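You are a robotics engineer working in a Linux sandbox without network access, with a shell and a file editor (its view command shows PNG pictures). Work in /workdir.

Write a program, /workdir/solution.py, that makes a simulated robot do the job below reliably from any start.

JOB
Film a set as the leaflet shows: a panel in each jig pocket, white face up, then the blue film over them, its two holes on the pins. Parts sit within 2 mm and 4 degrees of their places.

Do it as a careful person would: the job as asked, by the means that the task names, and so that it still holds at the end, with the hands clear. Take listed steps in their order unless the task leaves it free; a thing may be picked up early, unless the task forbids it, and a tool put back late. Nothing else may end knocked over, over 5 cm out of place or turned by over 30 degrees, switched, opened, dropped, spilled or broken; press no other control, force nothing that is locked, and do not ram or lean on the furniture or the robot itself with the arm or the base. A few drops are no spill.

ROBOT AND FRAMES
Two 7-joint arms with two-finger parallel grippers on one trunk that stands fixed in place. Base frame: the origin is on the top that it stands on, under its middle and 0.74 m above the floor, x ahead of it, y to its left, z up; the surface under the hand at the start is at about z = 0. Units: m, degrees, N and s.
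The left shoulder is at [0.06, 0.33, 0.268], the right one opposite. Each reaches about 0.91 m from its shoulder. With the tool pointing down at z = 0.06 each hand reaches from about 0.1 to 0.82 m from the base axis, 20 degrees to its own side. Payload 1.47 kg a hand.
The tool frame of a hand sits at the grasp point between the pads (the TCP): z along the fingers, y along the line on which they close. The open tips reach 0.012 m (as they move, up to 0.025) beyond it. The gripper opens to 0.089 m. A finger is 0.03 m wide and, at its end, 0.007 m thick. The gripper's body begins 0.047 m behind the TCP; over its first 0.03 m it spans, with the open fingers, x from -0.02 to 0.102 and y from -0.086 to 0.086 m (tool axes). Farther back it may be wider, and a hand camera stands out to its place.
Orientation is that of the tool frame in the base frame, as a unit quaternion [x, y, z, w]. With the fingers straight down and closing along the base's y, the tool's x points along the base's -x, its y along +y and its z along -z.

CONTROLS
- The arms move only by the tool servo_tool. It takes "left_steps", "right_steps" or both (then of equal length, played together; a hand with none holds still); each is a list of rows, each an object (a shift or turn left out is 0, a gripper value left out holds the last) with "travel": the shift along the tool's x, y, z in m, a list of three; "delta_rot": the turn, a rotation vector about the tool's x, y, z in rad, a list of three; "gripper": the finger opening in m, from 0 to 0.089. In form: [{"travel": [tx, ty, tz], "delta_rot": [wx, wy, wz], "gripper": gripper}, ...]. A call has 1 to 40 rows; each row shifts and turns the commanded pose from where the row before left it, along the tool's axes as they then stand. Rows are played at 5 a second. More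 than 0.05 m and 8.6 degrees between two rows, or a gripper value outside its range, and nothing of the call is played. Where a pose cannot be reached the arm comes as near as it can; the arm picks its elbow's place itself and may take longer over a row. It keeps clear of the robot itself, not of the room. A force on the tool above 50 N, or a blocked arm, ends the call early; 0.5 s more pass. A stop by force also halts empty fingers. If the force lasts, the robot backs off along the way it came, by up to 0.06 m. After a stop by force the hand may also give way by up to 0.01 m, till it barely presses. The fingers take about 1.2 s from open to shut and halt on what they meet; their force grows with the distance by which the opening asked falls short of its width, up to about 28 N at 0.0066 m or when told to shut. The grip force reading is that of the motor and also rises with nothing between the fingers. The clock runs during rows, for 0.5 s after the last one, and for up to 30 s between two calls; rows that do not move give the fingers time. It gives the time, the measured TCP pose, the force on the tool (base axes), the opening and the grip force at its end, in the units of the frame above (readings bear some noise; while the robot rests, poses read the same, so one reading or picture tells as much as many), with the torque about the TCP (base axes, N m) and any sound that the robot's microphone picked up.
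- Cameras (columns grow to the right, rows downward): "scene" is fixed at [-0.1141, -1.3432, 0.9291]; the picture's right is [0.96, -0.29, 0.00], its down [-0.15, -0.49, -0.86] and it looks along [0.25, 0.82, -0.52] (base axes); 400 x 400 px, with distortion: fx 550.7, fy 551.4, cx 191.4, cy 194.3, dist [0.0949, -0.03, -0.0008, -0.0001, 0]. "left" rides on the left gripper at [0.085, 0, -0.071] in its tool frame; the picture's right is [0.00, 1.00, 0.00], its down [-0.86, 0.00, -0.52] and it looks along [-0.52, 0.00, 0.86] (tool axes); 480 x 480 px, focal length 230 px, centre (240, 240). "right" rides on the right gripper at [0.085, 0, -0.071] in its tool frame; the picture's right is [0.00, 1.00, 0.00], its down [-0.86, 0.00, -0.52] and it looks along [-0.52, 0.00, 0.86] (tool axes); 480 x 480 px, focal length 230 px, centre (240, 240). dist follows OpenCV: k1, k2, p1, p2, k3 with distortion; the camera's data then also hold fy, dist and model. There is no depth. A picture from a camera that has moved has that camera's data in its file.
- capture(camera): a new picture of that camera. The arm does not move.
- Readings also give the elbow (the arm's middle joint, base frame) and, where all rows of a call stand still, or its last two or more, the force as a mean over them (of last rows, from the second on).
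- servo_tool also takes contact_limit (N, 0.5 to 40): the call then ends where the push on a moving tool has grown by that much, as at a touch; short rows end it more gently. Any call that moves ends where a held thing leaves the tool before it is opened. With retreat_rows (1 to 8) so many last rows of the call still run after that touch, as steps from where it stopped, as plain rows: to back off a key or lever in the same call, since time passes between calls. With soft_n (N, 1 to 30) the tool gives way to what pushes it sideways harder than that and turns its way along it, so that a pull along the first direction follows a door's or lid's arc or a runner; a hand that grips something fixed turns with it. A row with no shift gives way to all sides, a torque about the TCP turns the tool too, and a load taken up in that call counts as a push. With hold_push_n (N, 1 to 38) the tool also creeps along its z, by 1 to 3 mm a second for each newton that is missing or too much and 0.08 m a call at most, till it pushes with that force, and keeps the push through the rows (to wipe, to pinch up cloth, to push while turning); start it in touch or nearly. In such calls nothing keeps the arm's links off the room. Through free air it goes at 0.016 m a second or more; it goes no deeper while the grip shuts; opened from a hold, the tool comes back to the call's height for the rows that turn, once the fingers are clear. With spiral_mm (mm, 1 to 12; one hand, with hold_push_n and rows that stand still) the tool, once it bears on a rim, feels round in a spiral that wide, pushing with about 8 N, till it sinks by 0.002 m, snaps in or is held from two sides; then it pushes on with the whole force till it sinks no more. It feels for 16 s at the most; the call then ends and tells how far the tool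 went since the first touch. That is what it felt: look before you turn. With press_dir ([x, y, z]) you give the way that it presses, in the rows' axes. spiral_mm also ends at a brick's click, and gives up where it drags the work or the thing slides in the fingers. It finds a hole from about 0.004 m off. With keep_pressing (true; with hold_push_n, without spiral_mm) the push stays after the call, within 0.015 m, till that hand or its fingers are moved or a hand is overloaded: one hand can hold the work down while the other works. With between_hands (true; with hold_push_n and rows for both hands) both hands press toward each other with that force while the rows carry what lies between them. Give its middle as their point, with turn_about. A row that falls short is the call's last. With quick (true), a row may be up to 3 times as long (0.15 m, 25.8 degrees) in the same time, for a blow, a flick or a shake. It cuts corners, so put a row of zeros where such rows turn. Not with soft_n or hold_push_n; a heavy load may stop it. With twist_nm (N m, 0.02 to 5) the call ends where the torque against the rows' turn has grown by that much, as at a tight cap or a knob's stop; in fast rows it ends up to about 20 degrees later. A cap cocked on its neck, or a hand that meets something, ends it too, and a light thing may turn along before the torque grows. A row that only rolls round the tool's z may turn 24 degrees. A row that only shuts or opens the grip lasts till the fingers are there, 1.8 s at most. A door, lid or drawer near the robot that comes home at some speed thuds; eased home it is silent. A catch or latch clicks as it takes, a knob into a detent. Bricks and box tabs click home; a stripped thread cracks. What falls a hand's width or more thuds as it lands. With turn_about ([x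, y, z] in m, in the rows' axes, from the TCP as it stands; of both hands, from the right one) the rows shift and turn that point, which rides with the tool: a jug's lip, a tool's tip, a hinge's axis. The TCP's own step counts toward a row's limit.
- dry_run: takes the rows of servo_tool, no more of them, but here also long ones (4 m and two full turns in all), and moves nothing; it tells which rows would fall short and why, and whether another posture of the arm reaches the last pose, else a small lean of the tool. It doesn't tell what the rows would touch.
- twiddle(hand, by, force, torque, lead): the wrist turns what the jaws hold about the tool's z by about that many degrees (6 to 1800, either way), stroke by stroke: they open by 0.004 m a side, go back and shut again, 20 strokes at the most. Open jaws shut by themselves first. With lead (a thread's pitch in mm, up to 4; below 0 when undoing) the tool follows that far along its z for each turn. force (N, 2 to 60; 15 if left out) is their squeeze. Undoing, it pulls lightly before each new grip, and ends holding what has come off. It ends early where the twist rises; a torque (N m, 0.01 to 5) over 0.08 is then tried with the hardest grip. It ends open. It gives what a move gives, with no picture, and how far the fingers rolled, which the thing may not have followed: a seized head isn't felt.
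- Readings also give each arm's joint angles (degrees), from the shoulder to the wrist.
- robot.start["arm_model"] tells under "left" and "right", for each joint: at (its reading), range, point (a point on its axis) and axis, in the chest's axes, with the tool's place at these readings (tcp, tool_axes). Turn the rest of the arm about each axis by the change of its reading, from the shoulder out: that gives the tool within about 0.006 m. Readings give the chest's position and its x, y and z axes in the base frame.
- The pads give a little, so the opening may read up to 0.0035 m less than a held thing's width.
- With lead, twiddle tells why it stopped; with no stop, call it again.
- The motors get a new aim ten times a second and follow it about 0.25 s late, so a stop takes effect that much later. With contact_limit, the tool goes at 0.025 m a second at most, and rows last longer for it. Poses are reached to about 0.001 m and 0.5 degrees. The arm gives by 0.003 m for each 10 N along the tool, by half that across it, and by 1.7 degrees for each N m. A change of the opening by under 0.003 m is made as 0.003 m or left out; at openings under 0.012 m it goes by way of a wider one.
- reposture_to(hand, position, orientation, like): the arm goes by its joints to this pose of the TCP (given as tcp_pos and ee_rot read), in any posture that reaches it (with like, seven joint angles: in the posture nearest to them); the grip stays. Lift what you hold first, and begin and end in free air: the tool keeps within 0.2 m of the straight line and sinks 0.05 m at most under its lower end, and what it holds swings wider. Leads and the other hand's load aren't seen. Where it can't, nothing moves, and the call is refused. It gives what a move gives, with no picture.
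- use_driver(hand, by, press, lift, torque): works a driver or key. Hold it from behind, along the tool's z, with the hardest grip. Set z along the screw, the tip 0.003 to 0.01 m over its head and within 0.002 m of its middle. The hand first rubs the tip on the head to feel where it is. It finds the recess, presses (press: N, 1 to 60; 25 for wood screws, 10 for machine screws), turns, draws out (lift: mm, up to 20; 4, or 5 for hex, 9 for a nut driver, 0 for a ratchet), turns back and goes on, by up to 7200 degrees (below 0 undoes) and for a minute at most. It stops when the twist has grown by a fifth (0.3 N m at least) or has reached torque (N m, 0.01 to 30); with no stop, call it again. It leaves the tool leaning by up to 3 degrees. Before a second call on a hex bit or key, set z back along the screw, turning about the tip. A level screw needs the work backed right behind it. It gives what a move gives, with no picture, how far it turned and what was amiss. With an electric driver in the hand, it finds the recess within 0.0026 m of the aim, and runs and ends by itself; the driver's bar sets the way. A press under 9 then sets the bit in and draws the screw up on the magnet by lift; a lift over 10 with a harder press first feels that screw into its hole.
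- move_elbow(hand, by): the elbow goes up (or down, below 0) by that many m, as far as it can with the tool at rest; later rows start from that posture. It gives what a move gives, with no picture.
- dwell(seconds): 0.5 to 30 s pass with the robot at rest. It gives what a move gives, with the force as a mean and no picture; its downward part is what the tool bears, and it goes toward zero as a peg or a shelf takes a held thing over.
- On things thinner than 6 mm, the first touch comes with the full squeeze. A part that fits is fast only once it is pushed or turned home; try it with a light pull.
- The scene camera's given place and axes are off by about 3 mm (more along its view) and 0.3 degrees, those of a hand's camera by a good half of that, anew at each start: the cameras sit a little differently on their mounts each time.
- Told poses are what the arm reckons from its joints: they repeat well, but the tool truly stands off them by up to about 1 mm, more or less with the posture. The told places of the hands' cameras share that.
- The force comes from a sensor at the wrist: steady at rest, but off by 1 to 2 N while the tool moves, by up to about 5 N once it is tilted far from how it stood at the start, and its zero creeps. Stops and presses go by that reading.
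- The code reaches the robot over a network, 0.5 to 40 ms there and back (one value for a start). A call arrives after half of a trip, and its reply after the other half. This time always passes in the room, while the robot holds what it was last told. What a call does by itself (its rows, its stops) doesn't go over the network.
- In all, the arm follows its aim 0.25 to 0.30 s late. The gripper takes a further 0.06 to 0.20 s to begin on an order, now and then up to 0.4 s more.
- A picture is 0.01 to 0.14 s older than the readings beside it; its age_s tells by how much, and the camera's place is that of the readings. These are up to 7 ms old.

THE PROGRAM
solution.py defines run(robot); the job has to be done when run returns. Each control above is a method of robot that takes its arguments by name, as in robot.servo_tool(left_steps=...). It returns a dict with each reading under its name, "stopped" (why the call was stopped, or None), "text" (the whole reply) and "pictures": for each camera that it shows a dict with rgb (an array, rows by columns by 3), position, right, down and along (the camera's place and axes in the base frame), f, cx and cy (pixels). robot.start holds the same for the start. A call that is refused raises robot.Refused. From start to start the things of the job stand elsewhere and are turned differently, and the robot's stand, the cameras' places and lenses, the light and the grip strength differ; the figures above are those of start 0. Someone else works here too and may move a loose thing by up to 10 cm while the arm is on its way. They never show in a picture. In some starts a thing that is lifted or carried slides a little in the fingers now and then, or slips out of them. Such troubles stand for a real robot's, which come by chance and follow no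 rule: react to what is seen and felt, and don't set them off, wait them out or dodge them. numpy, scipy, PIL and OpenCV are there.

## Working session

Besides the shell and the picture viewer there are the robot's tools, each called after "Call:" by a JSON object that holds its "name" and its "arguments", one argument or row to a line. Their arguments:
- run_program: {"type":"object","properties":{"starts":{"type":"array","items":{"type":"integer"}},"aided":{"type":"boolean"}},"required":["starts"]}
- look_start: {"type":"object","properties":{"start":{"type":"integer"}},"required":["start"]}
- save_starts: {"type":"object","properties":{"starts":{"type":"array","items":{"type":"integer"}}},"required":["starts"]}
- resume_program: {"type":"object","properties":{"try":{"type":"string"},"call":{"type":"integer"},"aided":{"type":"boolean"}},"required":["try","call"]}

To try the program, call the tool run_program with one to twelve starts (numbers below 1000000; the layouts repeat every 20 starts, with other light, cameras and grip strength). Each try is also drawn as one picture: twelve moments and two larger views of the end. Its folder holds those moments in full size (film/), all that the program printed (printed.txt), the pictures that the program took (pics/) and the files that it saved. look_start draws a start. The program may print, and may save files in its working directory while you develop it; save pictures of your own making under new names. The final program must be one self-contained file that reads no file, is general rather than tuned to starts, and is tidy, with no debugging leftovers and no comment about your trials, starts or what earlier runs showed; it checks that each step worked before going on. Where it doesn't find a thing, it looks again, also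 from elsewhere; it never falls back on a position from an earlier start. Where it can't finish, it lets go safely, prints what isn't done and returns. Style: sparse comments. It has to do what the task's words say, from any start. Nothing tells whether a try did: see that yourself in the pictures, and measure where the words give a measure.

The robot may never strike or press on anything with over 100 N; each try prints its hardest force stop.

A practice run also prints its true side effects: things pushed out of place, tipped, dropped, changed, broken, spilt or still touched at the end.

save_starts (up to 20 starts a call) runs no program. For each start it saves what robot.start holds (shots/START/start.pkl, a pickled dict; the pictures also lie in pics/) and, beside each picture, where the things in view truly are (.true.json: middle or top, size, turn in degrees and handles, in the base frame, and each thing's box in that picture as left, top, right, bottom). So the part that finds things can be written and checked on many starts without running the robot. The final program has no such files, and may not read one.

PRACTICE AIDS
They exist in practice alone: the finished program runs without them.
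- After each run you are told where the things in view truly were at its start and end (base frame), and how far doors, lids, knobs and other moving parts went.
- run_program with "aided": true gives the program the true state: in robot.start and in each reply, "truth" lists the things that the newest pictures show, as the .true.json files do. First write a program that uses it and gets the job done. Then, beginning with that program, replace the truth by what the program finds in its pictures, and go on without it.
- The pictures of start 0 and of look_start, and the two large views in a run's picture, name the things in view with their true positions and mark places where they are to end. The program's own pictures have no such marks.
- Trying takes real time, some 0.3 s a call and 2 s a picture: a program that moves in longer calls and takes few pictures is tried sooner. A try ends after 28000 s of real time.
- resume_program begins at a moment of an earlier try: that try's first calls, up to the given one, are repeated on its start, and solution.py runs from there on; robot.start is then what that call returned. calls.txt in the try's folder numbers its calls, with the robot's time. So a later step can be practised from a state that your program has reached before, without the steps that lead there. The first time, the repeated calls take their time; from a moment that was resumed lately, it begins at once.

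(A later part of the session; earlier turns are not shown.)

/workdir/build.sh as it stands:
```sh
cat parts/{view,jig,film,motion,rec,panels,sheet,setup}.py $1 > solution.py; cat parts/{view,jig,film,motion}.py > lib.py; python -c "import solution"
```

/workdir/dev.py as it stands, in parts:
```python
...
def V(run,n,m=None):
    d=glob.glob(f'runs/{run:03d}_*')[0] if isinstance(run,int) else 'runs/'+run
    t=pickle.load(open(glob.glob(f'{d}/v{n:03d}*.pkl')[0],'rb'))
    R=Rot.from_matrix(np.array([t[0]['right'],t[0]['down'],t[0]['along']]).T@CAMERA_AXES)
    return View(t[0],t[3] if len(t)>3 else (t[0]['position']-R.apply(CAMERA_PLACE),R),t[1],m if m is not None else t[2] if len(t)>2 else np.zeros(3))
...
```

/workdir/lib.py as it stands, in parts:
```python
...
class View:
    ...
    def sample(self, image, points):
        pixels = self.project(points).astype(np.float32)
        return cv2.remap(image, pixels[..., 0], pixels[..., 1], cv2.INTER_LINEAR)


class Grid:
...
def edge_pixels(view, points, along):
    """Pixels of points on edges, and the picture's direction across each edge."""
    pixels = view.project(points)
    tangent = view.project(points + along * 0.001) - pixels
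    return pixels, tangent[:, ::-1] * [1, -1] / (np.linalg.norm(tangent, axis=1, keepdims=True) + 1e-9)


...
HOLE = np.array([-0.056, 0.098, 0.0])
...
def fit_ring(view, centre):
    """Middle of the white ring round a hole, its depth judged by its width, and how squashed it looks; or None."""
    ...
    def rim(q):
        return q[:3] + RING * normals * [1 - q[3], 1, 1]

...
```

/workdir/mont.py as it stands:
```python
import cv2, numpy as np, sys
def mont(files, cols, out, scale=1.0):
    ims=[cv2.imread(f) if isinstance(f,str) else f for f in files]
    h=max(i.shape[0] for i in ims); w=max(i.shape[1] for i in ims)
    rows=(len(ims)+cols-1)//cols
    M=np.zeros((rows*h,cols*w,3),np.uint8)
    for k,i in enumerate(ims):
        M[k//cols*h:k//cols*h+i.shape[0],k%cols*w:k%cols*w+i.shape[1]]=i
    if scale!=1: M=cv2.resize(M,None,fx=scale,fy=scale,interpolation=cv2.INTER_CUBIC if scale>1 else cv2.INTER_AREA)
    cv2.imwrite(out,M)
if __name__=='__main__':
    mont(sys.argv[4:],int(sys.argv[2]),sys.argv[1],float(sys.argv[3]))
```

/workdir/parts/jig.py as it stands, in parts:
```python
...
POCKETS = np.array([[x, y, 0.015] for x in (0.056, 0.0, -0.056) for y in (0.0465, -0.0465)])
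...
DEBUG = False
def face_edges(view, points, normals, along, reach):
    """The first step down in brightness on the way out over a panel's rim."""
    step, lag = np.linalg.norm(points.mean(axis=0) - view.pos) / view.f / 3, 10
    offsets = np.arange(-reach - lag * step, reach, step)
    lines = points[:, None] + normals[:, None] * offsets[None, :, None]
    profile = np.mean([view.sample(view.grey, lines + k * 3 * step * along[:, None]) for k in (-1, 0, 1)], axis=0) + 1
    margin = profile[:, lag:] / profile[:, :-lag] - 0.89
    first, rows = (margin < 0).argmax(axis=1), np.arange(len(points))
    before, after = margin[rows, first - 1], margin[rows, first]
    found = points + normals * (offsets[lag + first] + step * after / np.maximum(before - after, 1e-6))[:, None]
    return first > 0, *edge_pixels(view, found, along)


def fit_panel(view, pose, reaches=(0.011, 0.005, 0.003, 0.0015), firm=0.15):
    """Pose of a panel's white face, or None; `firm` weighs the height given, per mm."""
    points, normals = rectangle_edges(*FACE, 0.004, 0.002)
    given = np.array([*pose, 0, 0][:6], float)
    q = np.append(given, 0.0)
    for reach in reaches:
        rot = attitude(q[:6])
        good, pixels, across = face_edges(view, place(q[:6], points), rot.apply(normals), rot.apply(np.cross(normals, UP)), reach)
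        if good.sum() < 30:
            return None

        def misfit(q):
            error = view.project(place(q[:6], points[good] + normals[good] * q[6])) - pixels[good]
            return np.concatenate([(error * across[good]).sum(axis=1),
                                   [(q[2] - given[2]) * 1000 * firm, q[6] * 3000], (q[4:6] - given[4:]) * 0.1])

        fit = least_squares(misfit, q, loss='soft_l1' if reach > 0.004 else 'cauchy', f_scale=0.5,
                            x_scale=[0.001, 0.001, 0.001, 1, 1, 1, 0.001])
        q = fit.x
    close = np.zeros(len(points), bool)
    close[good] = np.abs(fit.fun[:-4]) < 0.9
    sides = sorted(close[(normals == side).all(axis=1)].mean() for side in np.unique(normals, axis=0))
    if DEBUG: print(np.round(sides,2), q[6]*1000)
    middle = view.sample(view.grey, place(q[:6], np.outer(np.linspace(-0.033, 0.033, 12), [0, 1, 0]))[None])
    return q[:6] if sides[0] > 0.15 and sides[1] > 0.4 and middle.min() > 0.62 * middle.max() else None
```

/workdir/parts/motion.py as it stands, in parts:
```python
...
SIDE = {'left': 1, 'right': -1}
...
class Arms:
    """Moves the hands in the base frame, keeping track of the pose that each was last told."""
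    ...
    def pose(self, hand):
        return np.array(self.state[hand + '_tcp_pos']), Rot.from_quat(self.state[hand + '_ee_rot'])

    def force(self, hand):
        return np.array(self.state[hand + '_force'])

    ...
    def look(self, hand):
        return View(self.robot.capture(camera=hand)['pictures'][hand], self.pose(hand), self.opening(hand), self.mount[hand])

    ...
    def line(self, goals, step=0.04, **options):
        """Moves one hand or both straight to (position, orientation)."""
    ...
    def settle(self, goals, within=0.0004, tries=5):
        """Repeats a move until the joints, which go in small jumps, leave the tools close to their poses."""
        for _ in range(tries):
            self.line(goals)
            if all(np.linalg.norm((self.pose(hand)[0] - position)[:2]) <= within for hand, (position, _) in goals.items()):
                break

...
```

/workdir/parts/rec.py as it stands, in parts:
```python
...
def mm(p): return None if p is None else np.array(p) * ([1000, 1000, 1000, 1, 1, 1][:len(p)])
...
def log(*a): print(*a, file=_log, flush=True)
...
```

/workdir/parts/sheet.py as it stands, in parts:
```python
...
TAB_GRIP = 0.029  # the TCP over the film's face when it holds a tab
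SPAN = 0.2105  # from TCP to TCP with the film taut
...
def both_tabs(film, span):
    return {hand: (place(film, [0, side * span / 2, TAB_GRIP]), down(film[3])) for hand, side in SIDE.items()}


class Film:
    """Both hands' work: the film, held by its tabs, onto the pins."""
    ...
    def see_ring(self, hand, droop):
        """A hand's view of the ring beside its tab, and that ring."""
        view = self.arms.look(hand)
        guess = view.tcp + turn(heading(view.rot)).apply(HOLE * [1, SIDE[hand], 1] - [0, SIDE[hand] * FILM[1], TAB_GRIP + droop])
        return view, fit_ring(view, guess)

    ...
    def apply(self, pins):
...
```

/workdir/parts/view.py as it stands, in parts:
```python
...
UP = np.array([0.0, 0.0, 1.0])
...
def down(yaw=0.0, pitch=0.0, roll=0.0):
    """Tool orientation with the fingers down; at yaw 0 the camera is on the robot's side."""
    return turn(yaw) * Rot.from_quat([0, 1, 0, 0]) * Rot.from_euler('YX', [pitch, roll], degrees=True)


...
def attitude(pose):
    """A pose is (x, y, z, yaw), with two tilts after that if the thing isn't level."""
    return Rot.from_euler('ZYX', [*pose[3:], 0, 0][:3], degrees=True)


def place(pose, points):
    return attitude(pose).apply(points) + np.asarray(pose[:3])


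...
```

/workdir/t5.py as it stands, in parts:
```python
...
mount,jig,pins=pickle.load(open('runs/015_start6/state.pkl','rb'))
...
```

```bash
cd /workdir && python -c "
from dev import *
ims=[V('022_start4',n).rgb[:,:,::-1] for n in (65,67,85)]+[V('022_start18',n).rgb[:,:,::-1] for n in (83,85,105)]
mont(ims,3,'v/a.png')
"; grep -n "servo_tool" runs/022_start18/calls.txt | sed -n 215,218p | cut -c1-300; sed -n 1,12p runs/022_start18/log.txt | cut -c1-120
```

```text
305:305 455.5 s servo_tool
306:306 456.3 s servo_tool
307:307 457.1 s servo_tool
310:310 458.0 s servo_tool
  [view] v000_left_find_jig t=15
jig 0.7868533 [ 350. -166.    0.    0.]
  [view] v001_right_locate t=23
film 0.67 [ 176. -492.    5.    2.] None
  [view] v002_right_locate t=26
film 0.92 [ 148. -476.    5.  -90.] [ 145.77 -473.99    2.17   91.27]
  [view] v003_right_calibrate t=29
cal [ 351.44 -171.08   -0.46   -0.08]
  [view] v004_right_calibrate t=33
cal [ 351.25 -168.54   -0.61   -0.11]
mount [-1.37 -0.98 -0.85] [ 350.07 -169.91]
  [view] v005_right_find_pin t=36
```

View /workdir/v/a.png

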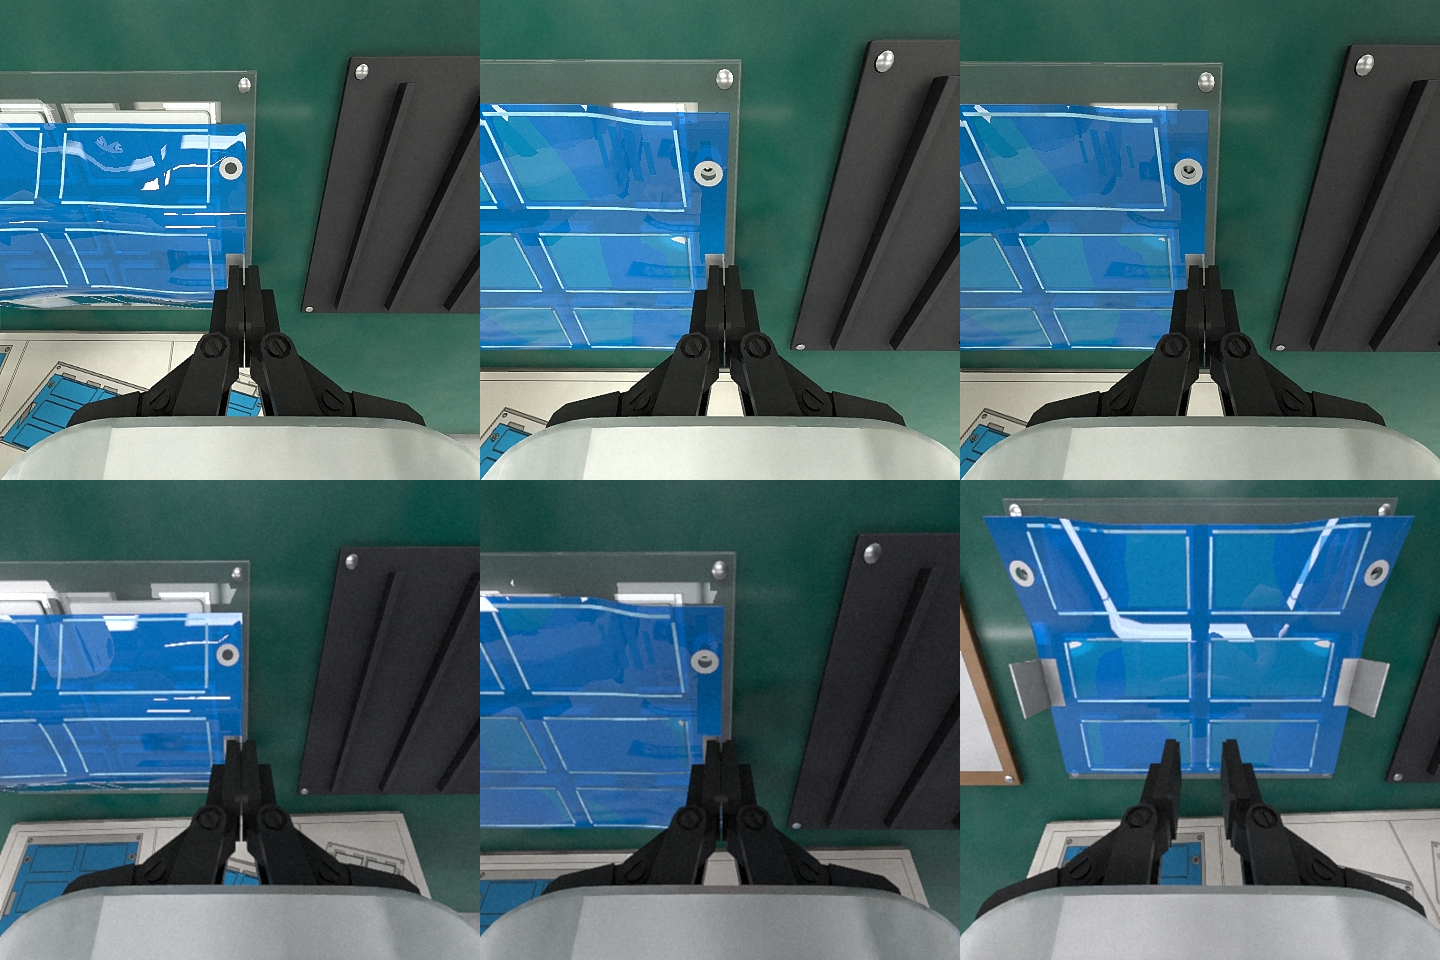

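```bash
cd /workdir && grep "v083\|v082" runs/022_start18/log.txt; awk '$3=="s"' runs/022_start18/calls.txt | sed -n 283,300p | tr '\n' ';'; python -c "
import pickle;print(pickle.load(open('runs/022_start18/state.pkl','rb')))"; ls jobs 2>/dev/null; ls
```

```text
  [view] v082_right_reach_tab t=438
  [view] v083_left_see_ring t=457
283 416.5 s servo_tool;284 419.7 s servo_tool;285 421.4 s servo_tool;286 421.5 s capture;287 422.3 s servo_tool;288 422.3 s capture;289 423.2 s servo_tool;290 428.2 s servo_tool;291 428.9 s servo_tool;292 431.5 s servo_tool;293 434.9 s servo_tool;294 436.7 s servo_tool;295 436.7 s capture;296 437.8 s servo_tool;297 437.8 s capture;298 438.6 s servo_tool;299 443.2 s servo_tool;300 444.0 s servo_tool;({'left': array([-0.00077126,  0.0007021 , -0.00180427]), 'right': array([-0.00136675, -0.00098008, -0.00084753])}, array([ 0.35054684, -0.16844949,  0.        ,  0.00659591]), {'right': array([ 0.29432091, -0.26745565, -0.00063861]), 'left': array([ 0.29467723, -0.07102214, -0.00063773])})
build.sh
dev.py
job_e1.py
job_e2.py
job_e3.py
job_e4.py
job_f1.py
job_f2.py
job_f3.py
job_f4.py
job_f5.py
job_f6.py
job_r1.py
job_r2.py
lib.py
log.txt
mont.py
parts
pics
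runs
shots
solution.py
start0
t1.py
t2.py
t3.py
t4.py
t5.py
v
```

```bash
cd /workdir && cat > job_g1.py <<'EOF'


def tabs_at(jig, h, span, roll, pitch=0):
    out = {}
    for hand, side in SIDE.items():
        lean = attitude(jig) * Rot.from_euler('YX', [pitch, -side * roll], degrees=True)
        out[hand] = (place(jig, [0, side * span / 2, h]) + lean.apply(UP * TAB_GRIP), lean * down())
    return out


def run(robot):
    arms = Arms(robot)
    arms.mount, jig, pins = pickle.load(open('/workdir/runs/022_start18/state.pkl', 'rb'))
    h = 0.10
    for roll, slack in ((0, 0.005), (0, 0.001), (0, 0.012), (15, 0.004), (15, 0.002), (30, 0.006), (30, 0.003), (0, 0.004), (-15, 0.004), (-15, 0.002), (-25, 0.004), (-25, 0.015), (0, 0.004)):
        arms.line(tabs_at(jig, h, SPAN - slack, roll), 0.004)
        arms.state = robot.dwell(seconds=1.5)
        res = []
        for hand, side in SIDE.items():
            view = arms.look(hand)
            ring = max((fit_ring(view, place(jig, HOLE * [1, side, 1] + [0.003, 0, h - d])) for d in (0.004, 0.018)), key=lambda r: r is not None)
            res.append(None if ring is None else (mm(ring[:3] - place(jig, HOLE * [1, side, 1] + [0, 0, h])).round(1), round(float(ring[3]), 2)))
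        log(roll, slack, res, 'pull', (arms.force('right') - arms.force('left')) / 2)
EOF
bash build.sh job_g1.py
```

```text
(no output)
```

Call:
{"name": "resume_program", "arguments": {
  "try": "022_start18",
  "call": 304
}}

```text
start 18: the program ran to its end; ended at 499 s after 52 calls; force stops 0; side effects: fs film is still touched; picture: runs/023_start18/film.png
truly, at the start (base frame, m): framed light panel middle [0.414, 0.145, 0.014], turned -87.0 degrees; framed light panel middle [0.429, 0.047, 0.014], turned -92.0 degrees; framed light panel middle [0.349, 0.153, 0.014], turned -92.0 degrees; framed light panel middle [0.35, 0.046, 0.014], turned -91.0 degrees; framed light panel middle [0.293, 0.153, 0.014], turned -90.0 degrees; framed light panel middle [0.289, 0.047, 0.014], turned -88.0 degrees; blue tabbed film middle [0.145, -0.473, 0.016], turned 2.0 degrees; filming leaflet middle [0.581, -0.099, 0.133], turned -88.0 degrees
truly, at the end (base frame, m): framed light panel middle [0.294, -0.216, 0.014], turned -90.0 degrees; framed light panel middle [0.35, -0.216, 0.014], turned -90.0 degrees; framed light panel middle [0.406, -0.216, 0.014], turned -90.0 degrees; framed light panel middle [0.294, -0.123, 0.014], turned -90.0 degrees; blue tabbed film middle [0.352, -0.169, 0.083], turned -90.0 degrees; filming leaflet middle [0.581, -0.099, 0.133], turned -88.0 degrees
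  [short] left [350.54 -72.71 128.01] 2.4 7.6 stopped in row 3 (left hand): the arm was blocked (arm near the other arm); the commanded  [-94.8, -18.4, 148.1, 112.8, 6.7, 58.0, -129.6]
  [short] right [ 350.56 -264.19  128.01] 4.6 7.7 stopped in row 3 (left hand): the arm was blocked (arm near the other arm); the commanded  [55.1, -31.3, -39.4, 156.9, -32.7, 55.1, -139.1]
  [short] left [350.54 -71.71 128.01] 1.3 3.8 (row 2: the arm would meet the other arm; short by 0.001 m and 3.0 degrees) [-94.6, -21.3, 147.8, 108.8, 5.8, 62.7, -128.7]
  [short] left [350.54 -77.46 126.28] 6.6 13.8 stopped in row 1 (left hand): the arm was blocked (arm near the other arm); the commanded  [-94.5, -21.3, 147.8, 108.7, 5.7, 62.7, -128.8]
```

```bash
cd /workdir && grep -v "view\|short" runs/023_start18/log.txt | sed 's/array//g'; python -c "
from dev import *
ims=[V(23,n).rgb[60:340,:300,::-1] for n in (0,4,8,12,16,18)]
mont(ims,3,'v/a.png',1.3)
"
```

```text
0 0.005 [(([  5.3,  -2. , -21.1]), 0.01), (([  6.5,   2.3, -23.9]), -0.01)] pull [-1.7   0.1  -0.35]
0 0.001 [(([  5.3,  -0.7, -21. ]), 0.01), (([  6.6,   0.2, -23.7]), -0.01)] pull [-1.35  0.05 -0.25]
0 0.012 [(([  5.7,  -4.7, -20.9]), 0.01), (([  7.3,   6.1, -24.8]), -0.01)] pull [-1.15 -0.25 -0.3 ]
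15 0.004 [None, None] pull [-0.4  0.1 -0.3]
15 0.002 [None, None] pull [-0.2   0.05 -0.1 ]
30 0.006 [None, None] pull [-1.4  -0.25 -0.5 ]
30 0.003 [None, None] pull [-1.2   0.   -0.65]
0 0.004 [(([  3.8,  -2.5, -20.1]), 0.03), (([  6.9,   1.3, -23.7]), -0.02)] pull [-1.9  -0.25 -0.15]
-15 0.004 [(([  4.3,  -0.2, -22.3]), 0.03), (([  5.3,  -2. , -22.4]), 0.0)] pull [-0.65  0.05 -0.1 ]
-15 0.002 [(([  4.9,   1.3, -21.2]), 0.03), (([  5.4,  -3.3, -18.4]), 0.02)] pull [-1.7   2.2   0.05]
-25 0.004 [(([  4.9,   1.3, -20.5]), 0.04), (([  5.1,  -3.2, -18.6]), 0.02)] pull [-0.25  0.7  -0.05]
-25 0.015 [(([  4.9,   1.3, -20.2]), 0.04), (([  5.2,  -3.2, -18.6]), 0.02)] pull [-0.3   0.65 -0.2 ]
0 0.004 [(([  5.5,  -1.9, -22.4]), 0.02), (([  7.5,   1.7, -23.2]), -0.02)] pull [-1.35 -0.15 -0.3 ]
```

View /workdir/v/a.png

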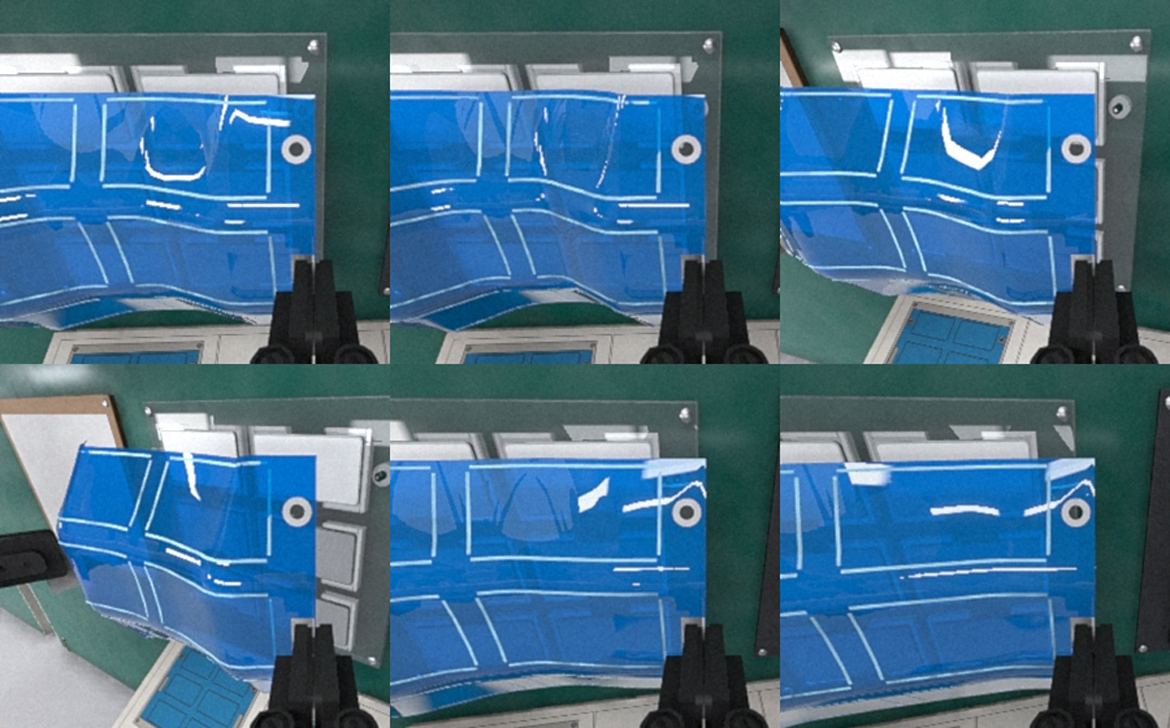

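```bash
cd /workdir && cat > job_g2.py <<'EOF'


def run(robot):
    arms = Arms(robot)
    arms.mount, jig, pins = pickle.load(open('/workdir/runs/022_start18/state.pkl', 'rb'))
    film = Film(arms, jig)
    shifts = {hand: np.zeros(3) for hand in SIDE}
    def hold_at(height):
        goals = both_tabs(jig + [0, 0, height, 0], SPAN)
        arms.settle({hand: (position + shifts[hand], rot) for hand, (position, rot) in goals.items()}, 0.0004, 3)
        return {hand: (arms.pose(hand)[0] - goals[hand][0]) * [1, 1, 0] for hand in SIDE}
    droop = {h: 0.015 for h in SIDE}
    for h in (0.06, 0.055, 0.05, 0.047, 0.044, 0.041, 0.038, 0.035, 0.032, 0.029, 0.026, 0.023, 0.02):
        reached = hold_at(h)
        res = []
        for hand in SIDE:
            view, ring = film.see_ring(hand, droop[hand])
            if ring is not None:
                droop[hand] = h - ring[2]
                if ring[2] > 0.025:
                    shifts[hand] = reached[hand] - (ring[:3] - pins[hand]) * [1, 1, 0]
            res += [mm(reached[hand][:2]).round(1), None if ring is None else (mm(ring[:3] - pins[hand] * [1, 1, 0]).round(1), round(float(ring[3]), 2)), arms.force(hand)]
        log(h, *res)
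EOF
bash build.sh job_g2.py
```

```text
(no output)
```

Call:
{"name": "resume_program", "arguments": {
  "try": "022_start18",
  "call": 304
}}

```text
start 18: the program ran to its end; ended at 487 s after 63 calls; force stops 0; side effects: fs film is still touched; picture: runs/024_start18/film.png
truly, at the start (base frame, m): framed light panel middle [0.414, 0.145, 0.014], turned -87.0 degrees; framed light panel middle [0.429, 0.047, 0.014], turned -92.0 degrees; framed light panel middle [0.349, 0.153, 0.014], turned -92.0 degrees; framed light panel middle [0.35, 0.046, 0.014], turned -91.0 degrees; framed light panel middle [0.293, 0.153, 0.014], turned -90.0 degrees; framed light panel middle [0.289, 0.047, 0.014], turned -88.0 degrees; blue tabbed film middle [0.145, -0.473, 0.016], turned 2.0 degrees; filming leaflet middle [0.581, -0.099, 0.133], turned -88.0 degrees
truly, at the end (base frame, m): blue tabbed film middle [0.35, -0.17, 0.03], turned -90.0 degrees; filming leaflet middle [0.581, -0.099, 0.133], turned -88.0 degrees
```

```bash
cd /workdir && grep -v "view\|short" runs/024_start18/log.txt | sed 's/array//g; s/  */ /g'; python -c "
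from dev import *
ims=[V(24,n).rgb[90:330,40:280,::-1] for n in (0,6,10,14,18,24)]
mont(ims,3,'v/a.png',2)
"
```

```text
0.06 [ 0.3 -0.2] (([ 6.2, 0.7, 48.5]), -0.0) [ 0.6 -1.2 0.5] [-0.2 0.1] (([ 6.9, 0.9, 36.1]), 0.0) [-0.6 1.1 0.1]
0.055 [-6.1 -0.8] (([-0.3, 0.3, 43.8]), 0.0) [-1.2 -1.9 0.4] [-7. -1.5] (([-0.3, 0.2, 32.1]), 0.01) [ 1.6 1.8 -0.7]
0.05 [-5.5 -1.6] (([ 0.2, -0.1, 37.7]), -0.0) [-2.2 -0.8 0.4] [-7.3 -1.4] (([-0.9, -0.4, 27.3]), -0.0) [2.5 0.6 0.1]
0.047 [-6. -1.7] (([ 0.1, -0.3, 35. ]), 0.0) [-1.4 -0.3 0.6] [-6.3 -0.7] (([-0.9, 0.3, 26. ]), -0.02) [ 1.7 -0.3 -0.2]
0.044 [-6.1 -1.6] (([-0.9, -0.7, 32.3]), 0.0) [ 0.1 -0.4 0.6] [-5.8 -1.1] (([-0.6, -1. , 25.4]), -0.04) [ 0.3 -0.1 -0.2]
0.041 [-5.2 -0.5] (([-0.5, 0.2, 30.7]), -0.02) [ 0.8 -0.4 0.6] [-5.4 -0.7] None [-0.2 0. -0.1]
0.038 [-4.9 -0.5] (([-1.1, 0.5, 29.2]), -0.02) [-1.1 -0.5 0.7] [-4.8 -0.2] None [1.9 0.4 0.1]
0.035 [-3.8 -0.6] (([-0.5, 0.7, 27.4]), -0.04) [-1.5 -0.1 0.6] [-5.6 -0.3] (([-3.3, 1.3, 24.3]), -0.04) [2. 0.2 0. ]
0.032 [-3.4 -1.5] None [-2. -0.3 0.4] [-4.9 0.6] (([-3.2, 1.8, 25. ]), -0.02) [ 2.7 -0.2 -0.1]
0.029 [-3.4 -1.2] (([-1.3, 0.4, 25.1]), -0.04) [-1.8 -0.5 0.4] [-5.4 -0.3] (([-3.8, 1.3, 24.9]), 0.01) [ 2.4 -0.1 0. ]
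0.026 [-2. -1.9] (([-0.5, -0. , 23.6]), -0.04) [-2.6 1.3 0.6] [-4.9 -0.4] (([-2.8, 1.1, 25.3]), 0.06) [ 3. -1.4 0.1]
0.023 [-2.5 -1.4] (([-1.5, -0.3, 21.6]), -0.04) [-3.3 1.1 0.8] [-2.6 -0.8] (([-1.1, -0.1, 19.7]), 0.03) [-2.1 0.5 0. ]
0.02 [-2.4 -1.6] (([-0.9, -0.8, 20. ]), -0.02) [ 0.7 -0.2 0.4] [-1.5 -2. ] (([ 0.4, -1. , 16. ]), 0.01) [-2.2 0.6 3.6]
```

View /workdir/v/a.png

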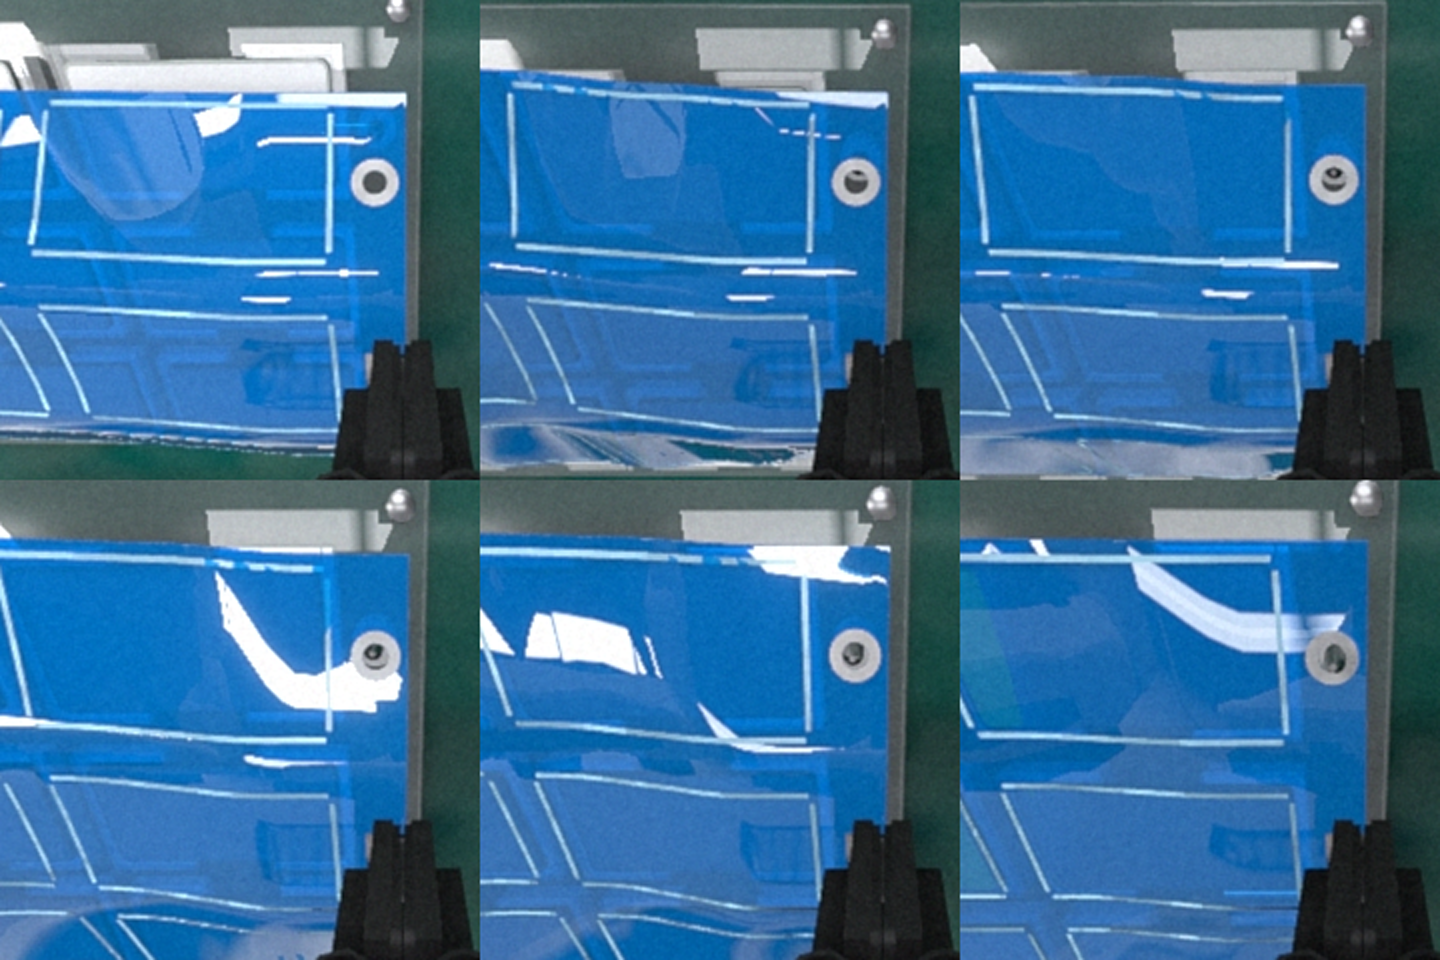

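```bash
cd /workdir && sed -n 293,495p runs/022_start18/log.txt | grep view | awk '{printf "%s ", substr($2,1,13)}' | fold -w 200; echo; sed -n 476,495p runs/022_start18/log.txt | grep -v "view\|short" | cut -c1-120; python -c "
from dev import *
ims=[V('022_start18',n).rgb[:,:,::-1] for n in (113,114)]
import glob
fs=sorted(glob.glob('runs/022_start18/v*.pkl'))
n=len(fs)
ims+=[V('022_start18',k).rgb[:,:,::-1] for k in (n-7,n-6,n-1)]+[V(24,11).rgb[:,:,::-1]]
mont(ims,3,'v/a.png')
"
```

```text
v109_left_rea v110_left_rea v111_right_re v112_right_re v113_left_see v114_right_se v115_left_see v116_right_se v117_left_see v118_right_se v119_left_see v120_right_se v121_left_see v122_right_se v123
_left_see v124_right_se v125_left_see v126_right_se v127_left_see v128_right_se v129_left_see v130_right_se v131_left_see v132_right_se v133_left_see v134_right_se v135_left_see v136_right_se v137_lef
t_see v138_right_se v139_left_on_ v140_left_on_ v141_left_on_ v142_right_lo v143_left_rea v144_left_rea v145_right_re v146_right_re v147_left_see v148_right_se v149_left_see v150_right_se v151_left_se
e v152_right_se v153_left_on_ 
  lift [(0.008, array([-0.2, 10.8, -0.8])), (0.0008, array([  0.4, -11. ,   1.3]))]
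  lift [(0.0008, array([0.4, 4.5, 0.3])), (0.0008, array([-0.1, -5. , -0.1]))]
  lift [(0.0008, array([0.1, 5.3, 0.7])), (0.0008, array([ 0.1, -5.2,  0.1]))]
  ring left [ 1.98  0.85 45.3 ] [-2.    0.85  0.  ] 6.05025898053932
  ring right [ 4.75  0.8  43.71] [-0.12  0.8   0.  ] 6.05025898053932
  ring left [ 4.45  0.   44.2 ] [0.32 0.   0.  ] 5.100040258303462
  ring right [ 5.8  -0.17 43.63] [ 0.7  -0.17  0.  ] 5.100040258303462
  pull 2.849982713073021
  pin left (array([-0.7 ,  0.36, 18.6 ]), np.float64(-0.004)) 2.5501035913543038
  pin right (array([ 0.56,  0.18, 18.32]), np.float64(-0.025)) 2.5501035913543038
  check [array([ 0.67, -0.65,  0.  ]), array([ 0.57, -0.94,  0.  ])]
```

View /workdir/v/a.png

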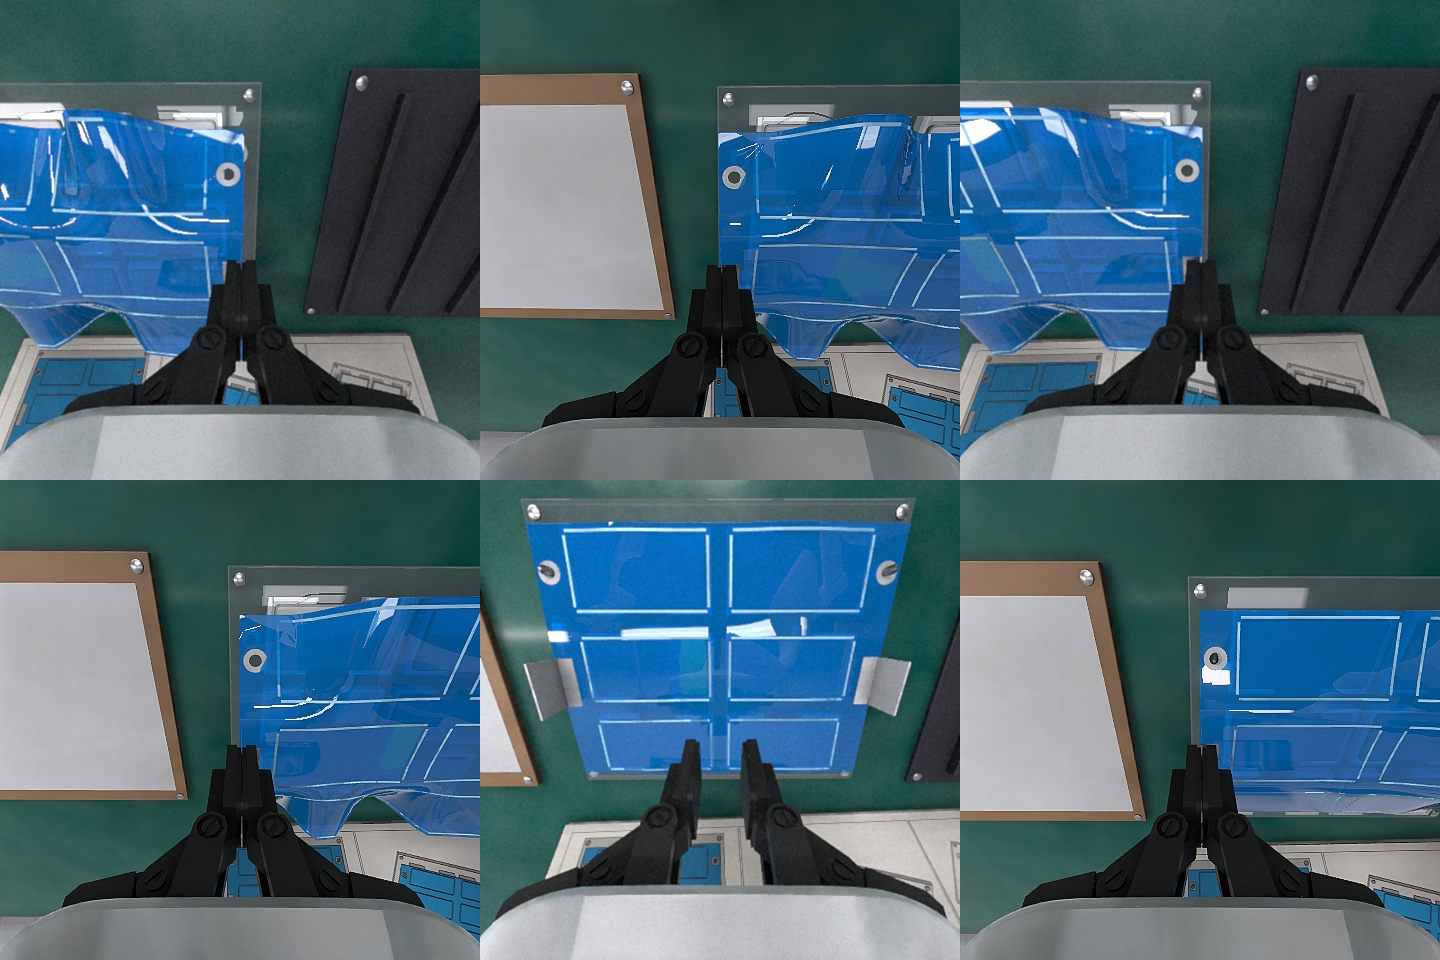

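```bash
cd /workdir && cat > t6.py <<'EOF'
from dev import *
import lib, os, re
def cases():
    out=[]
    for d in sorted(glob.glob('runs/019_*')+glob.glob('runs/02[0-2]_*')+glob.glob('runs/02[5-9]_*')+glob.glob('runs/03*')):
        if not os.path.exists(d+'/state.pkl'): continue
        mount,jig,pins=pickle.load(open(d+'/state.pkl','rb'))
        for f in sorted(glob.glob(d+'/v*_seat.pkl')):
            n=int(re.search(r'v(\d+)_',f).group(1)); v=V(d[5:],n); op=pickle.load(open(f,'rb'))[1]
            P=place(jig,POCKETS); k=np.linalg.norm(P[:,:2]-v.tcp[:2],axis=1).argmin()
            if np.linalg.norm(P[k,:2]-v.tcp[:2])>0.03: continue
            if op>0.043: out.append(('placed',d[5:],n,v,np.append(P[k],jig[3])))
            else: out.append(('held',d[5:],n,v,np.array([*P[k,:2],v.tcp[2]-0.0222,jig[3]])))
    return out
if __name__=='__main__':
    C=cases()
    for kind in ('placed','held'):
        R=[];bad=[]
        for k,d,n,v,p in C:
            if k!=kind: continue
            q=fit_panel(v,p,firm=0.15 if k=='placed' else 0.3)
            if q is None: bad.append((d[4:],n,None)); continue
            e=np.append(mm(q[:3]-p[:3]),[q[3]-p[3],q[4],q[5]])
            if np.abs(e[4:]).max()>2 or np.abs(e[:2]).max()>(1 if k=='placed' else 2.5): bad.append((d[4:],n,e.round(1).tolist()))
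            else: R.append(e)
        R=np.array(R); print(kind,len(R),'mean',R.mean(0),'std',R.std(0),'max',np.abs(R).max(0)); print('  bad',len(bad),bad[:8])
EOF
bash build.sh; python t6.py
python - <<'EOF'
import re
s=open('/workdir/parts/jig.py').read()
old=s[s.index('def face_edges'):s.index('def fit_panel')]
new='''def face_edges(view, points, normals, along, reach):
    """The first step down in brightness on the way out over a panel's rim."""
    step = np.linalg.norm(points.mean(axis=0) - view.pos) / view.f / 3
    offsets = np.arange(-reach - 4 * step, reach + 4 * step, step)
    lines = points[:, None] + normals[:, None] * offsets[None, :, None]
    profile = np.mean([view.sample(view.grey, lines + k * 3 * step * along[:, None]) for k in range(-2, 3)], axis=0)
    fall = -gaussian_filter1d(np.log(profile + 1), 2.0, axis=1, order=1, mode='nearest')
    peaks = (fall[:, 1:-1] > 0.009) & (fall[:, 1:-1] >= fall[:, :-2]) & (fall[:, 1:-1] > fall[:, 2:])
    first, rows = peaks.argmax(axis=1) + 1, np.arange(len(points))
    before, top, after = (fall[rows, first + k] for k in (-1, 0, 1))
    found = points + normals * (offsets[first] + step * (after - before) / np.maximum(4 * top - 2 * (before + after), 1e-6))[:, None]
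    return peaks.any(axis=1), *edge_pixels(view, found, along)


'''
s=s.replace(old,new)
s=s.replace('''    middle = view.sample(view.grey, place(q[:6], np.outer(np.linspace(-0.033, 0.033, 12), [0, 1, 0]))[None])
    return q[:6] if sides[0] > 0.15 and sides[1] > 0.4 and middle.min() > 0.62 * middle.max() else None''',
'''    middle = view.sample(view.grey, place(q[:6], np.outer(np.linspace(-0.033, 0.033, 17), [0, 1, 0]))[None])[0]
    even = np.abs(np.diff(np.log(middle + 1))).max() < 0.3
    return q[:6] if sides[0] > 0.15 and sides[1] > 0.4 and even else None''')
open('/workdir/parts/jig.py','w').write(s)
EOF
bash build.sh; python t6.py
```

```text
placed 38 mean [-0.19  0.01  0.38 -0.01  0.05 -0.03] std [0.39 0.46 0.45 0.19 0.38 0.25] max [0.95 0.85 1.49 0.57 1.36 0.62]
  bad 6 [('start14', 21, [0.0, -1.0, 0.2, 0.0, -0.2, 0.3]), ('start18', 31, [-1.0, -0.1, 1.4, 0.1, -0.4, 0.8]), ('start18', 65, [-0.1, -1.4, 1.2, 0.6, 0.2, 0.2]), ('start19', 14, [-1.2, 0.8, 2.0, -0.0, -10.7, 0.7]), ('start19', 51, [-0.3, 0.6, 2.7, 0.0, -11.5, 0.3]), ('start4', 27, [-0.2, -1.2, 0.5, 0.2, 0.2, 0.1])]
held 52 mean [0.19 0.05 0.11 0.01 0.03 0.2 ] std [0.65 0.73 0.93 0.19 0.38 0.25] max [2.46 2.   3.19 0.58 1.18 1.12]
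  bad 79 [('start14', 11, None), ('start14', 12, None), ('start14', 13, None), ('start14', 14, None), ('start8', 28, [2.3, -1.1, -2.6, 0.1, 0.4, 2.8]), ('start14', 11, None), ('start14', 12, None), ('start14', 17, None)]
placed 39 mean [-0.21 -0.13  1.27 -0.01  0.46 -0.65] std [0.41 0.47 0.71 0.19 0.57 0.78] max [0.97 0.97 3.33 0.6  1.82 1.84]
  bad 5 [('start18', 16, [-0.2, -1.4, 2.3, -0.0, 1.5, -1.5]), ('start4', 15, [-0.1, -1.5, 2.5, -0.0, -0.1, -1.6]), ('start4', 19, [-0.3, -1.5, 2.1, 0.1, 0.7, -0.6]), ('start4', 23, [-0.4, -1.1, 1.9, 0.3, 0.4, -0.7]), ('start4', 27, [-0.2, -1.5, 1.4, 0.2, 0.4, -0.5])]
held 87 mean [ 0.15  0.    2.8  -0.04  0.17 -0.18] std [0.69 1.34 2.12 0.31 0.52 0.86] max [2.39 2.47 7.47 1.04 1.56 1.97]
  bad 44 [('start14', 13, [0.1, -2.6, 4.9, 0.1, -0.6, -1.0]), ('start6', 12, [-0.3, -0.5, 1.4, -0.0, -3.4, -0.3]), ('start6', 23, [2.9, 0.2, -0.0, 0.4, 0.1, -1.6]), ('start6', 27, [1.4, -4.3, 8.7, -1.1, -0.0, -4.3]), ('start6', 28, [0.5, -0.4, 0.9, -0.0, 4.0, -0.1]), ('start6', 31, [-0.5, 2.1, -2.0, -0.0, -0.2, -2.0]), ('start8', 12, [0.2, -2.5, 5.4, 0.4, -0.1, -2.3]), ('start8', 13, [-0.6, -0.8, 3.0, 0.1, -2.1, -0.5])]
```

```bash
cd /workdir && python - <<'EOF'
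s=open('/workdir/parts/jig.py').read()
old=s[s.index('def face_edges'):s.index('def fit_panel')]
new='''TH, NK, LAG = 0.89, 1, 10
def face_edges(view, points, normals, along, reach):
    """The first step down in brightness on the way out over a panel's rim."""
    step, lag = np.linalg.norm(points.mean(axis=0) - view.pos) / view.f / 3, LAG
    offsets = np.arange(-reach - lag * step, reach, step)
    lines = points[:, None] + normals[:, None] * offsets[None, :, None]
    profile = np.mean([view.sample(view.grey, lines + k * 3 * step * along[:, None]) for k in range(-NK, NK + 1)], axis=0) + 1
    margin = profile[:, lag:] / profile[:, :-lag] - TH
    first, rows = (margin < 0).argmax(axis=1), np.arange(len(points))
    before, after = margin[rows, first - 1], margin[rows, first]
    found = points + normals * (offsets[lag + first] + step * after / np.maximum(before - after, 1e-6))[:, None]
    return first > 0, *edge_pixels(view, found, along)


'''
open('/workdir/parts/jig.py','w').write(s.replace(old,new))
EOF
bash build.sh; cat > t7.py <<'EOF'
from t6 import *
C=cases()
for TH,NK,LAG,reaches in ((.89,1,10,None),(.92,3,8,None),(.93,3,7,None),(.92,3,8,(0.003,0.0015,0.001)),(.9,3,8,(0.003,0.0015,0.001)),(.93,3,7,(0.003,0.0015,0.001))):
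    lib.TH,lib.NK,lib.LAG=TH,NK,LAG
    print(TH,NK,LAG,reaches)
    for kind in ('placed','held'):
        R=[];bad=[]
        for k,d,n,v,p in C:
            if k!=kind: continue
            q=fit_panel(v,p,firm=0.15 if k=='placed' else 0.3,**({} if reaches is None else dict(reaches=reaches)))
            if q is None: bad.append((d[9:],n,None)); continue
            e=np.append(mm(q[:3]-p[:3]),[q[3]-p[3],q[4],q[5]])
            if np.abs(e[4:]).max()>2 or np.abs(e[:2]).max()>(1.6 if k=='placed' else 3): bad.append((d[9:],n,int(np.abs(e).max())))
            else: R.append(e)
        R=np.array(R); print('  ',kind,len(R),'mean',R.mean(0),'std',R.std(0),'bad',len(bad),bad[:6])
EOF
python t7.py
```

```text
0.89 1 10 None
   placed 42 mean [-0.2  -0.08  0.42  0.02  0.04  0.01] std [0.39 0.54 0.47 0.2  0.37 0.27] bad 2 [('19', 14, 10), ('19', 51, 11)]
   held 127 mean [ 0.17  0.03  0.34 -0.06  0.05 -0.02] std [0.61 0.69 0.98 0.26 0.4  0.46] bad 4 [('8', 28, 2), ('18', 27, 3), ('18', 67, 4), ('19', 49, 3)]
0.92 3 8 None
   placed 44 mean [-0.2   0.02 -0.18  0.02  0.11  0.07] std [0.4  0.63 0.53 0.2  0.42 0.28] bad 0 []
   held 125 mean [ 0.16  0.09  0.25 -0.06  0.02 -0.03] std [0.61 0.72 1.01 0.26 0.37 0.39] bad 6 [('8', 28, 3), ('18', 13, 2), ('18', 14, 2), ('18', 27, 3), ('18', 67, 4), ('19', 49, 3)]
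0.93 3 7 None
   placed 44 mean [-0.2   0.04 -0.33  0.02  0.13  0.1 ] std [0.4  0.66 0.59 0.2  0.43 0.3 ] bad 0 []
   held 126 mean [ 0.16  0.1   0.26 -0.06  0.02 -0.03] std [0.61 0.73 1.05 0.26 0.37 0.38] bad 5 [('8', 28, 3), ('18', 14, 2), ('18', 27, 3), ('18', 67, 4), ('19', 49, 3)]
0.92 3 8 (0.003, 0.0015, 0.001)
   placed 44 mean [-0.2   0.02 -0.17  0.02  0.11  0.06] std [0.4  0.63 0.53 0.2  0.42 0.28] bad 0 []
   held 126 mean [ 0.16  0.09  0.28 -0.06  0.02 -0.03] std [0.61 0.72 1.04 0.26 0.37 0.39] bad 5 [('8', 28, 3), ('18', 14, 2), ('18', 27, 3), ('18', 67, 4), ('19', 49, 3)]
0.9 3 8 (0.003, 0.0015, 0.001)
   placed 44 mean [-0.2  -0.03  0.19  0.02  0.05  0.02] std [0.4  0.58 0.43 0.2  0.45 0.26] bad 0 []
   held 127 mean [ 0.18  0.04  0.19 -0.05  0.04 -0.04] std [0.62 0.69 1.01 0.26 0.38 0.47] bad 4 [('8', 28, 2), ('18', 27, 3), ('18', 67, 4), ('19', 49, 4)]
0.93 3 7 (0.003, 0.0015, 0.001)
   placed 44 mean [-0.2   0.04 -0.33  0.02  0.13  0.1 ] std [0.4  0.65 0.59 0.2  0.43 0.3 ] bad 0 []
   held 127 mean [ 0.16  0.09  0.28 -0.06  0.02 -0.03] std [0.61 0.73 1.07 0.26 0.37 0.38] bad 4 [('8', 28, 3), ('18', 27, 3), ('18', 67, 4), ('19', 49, 3)]
```

```bash
cd /workdir && python -c "
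from dev import *
mont(['runs/022_start14/film/05_%s'%glob.glob('runs/022_start14/film/05_*')[0].split('05_')[1], glob.glob('runs/022_start14/film/11_*')[0]],2,'v/a.png')
import cv2; print(cv2.imread('v/a.png').shape)"; cat job_r2.py | head -40
```

```text
(400, 1280, 3)


def run(robot):
    global log
    log = print
    arms = Arms(robot)
    for hand in SIDE:
        arms.rise(hand, CLEAR + 0.02)
    for hand in SIDE:
        arms.park(hand)
    film = Film(arms, np.array([0.35, -0.17, 0, 0])); arms.fence = 0.38
    film.pose = np.array([0.2587, -0.1812, 0.002, 21.35])
    end = film.reach_tab('right', 1, 0)
    arms.grip({'right': 0.0})
    arms.look('right')
    for k in range(8):
        ok = arms.shift('right', np.array([-0.01, 0.002, 0.001]), 0.003, contact_limit=15)
        print(k, ok, mm(arms.pose('right')[0]), arms.force('right'), arms.opening('right'))
        if np.linalg.norm(arms.force('right')) > 30: break
    arms.look('right')
    film.let_go('right')
    arms.look_down('right', (0.26, -0.18), 0.3, -45, 15)
```

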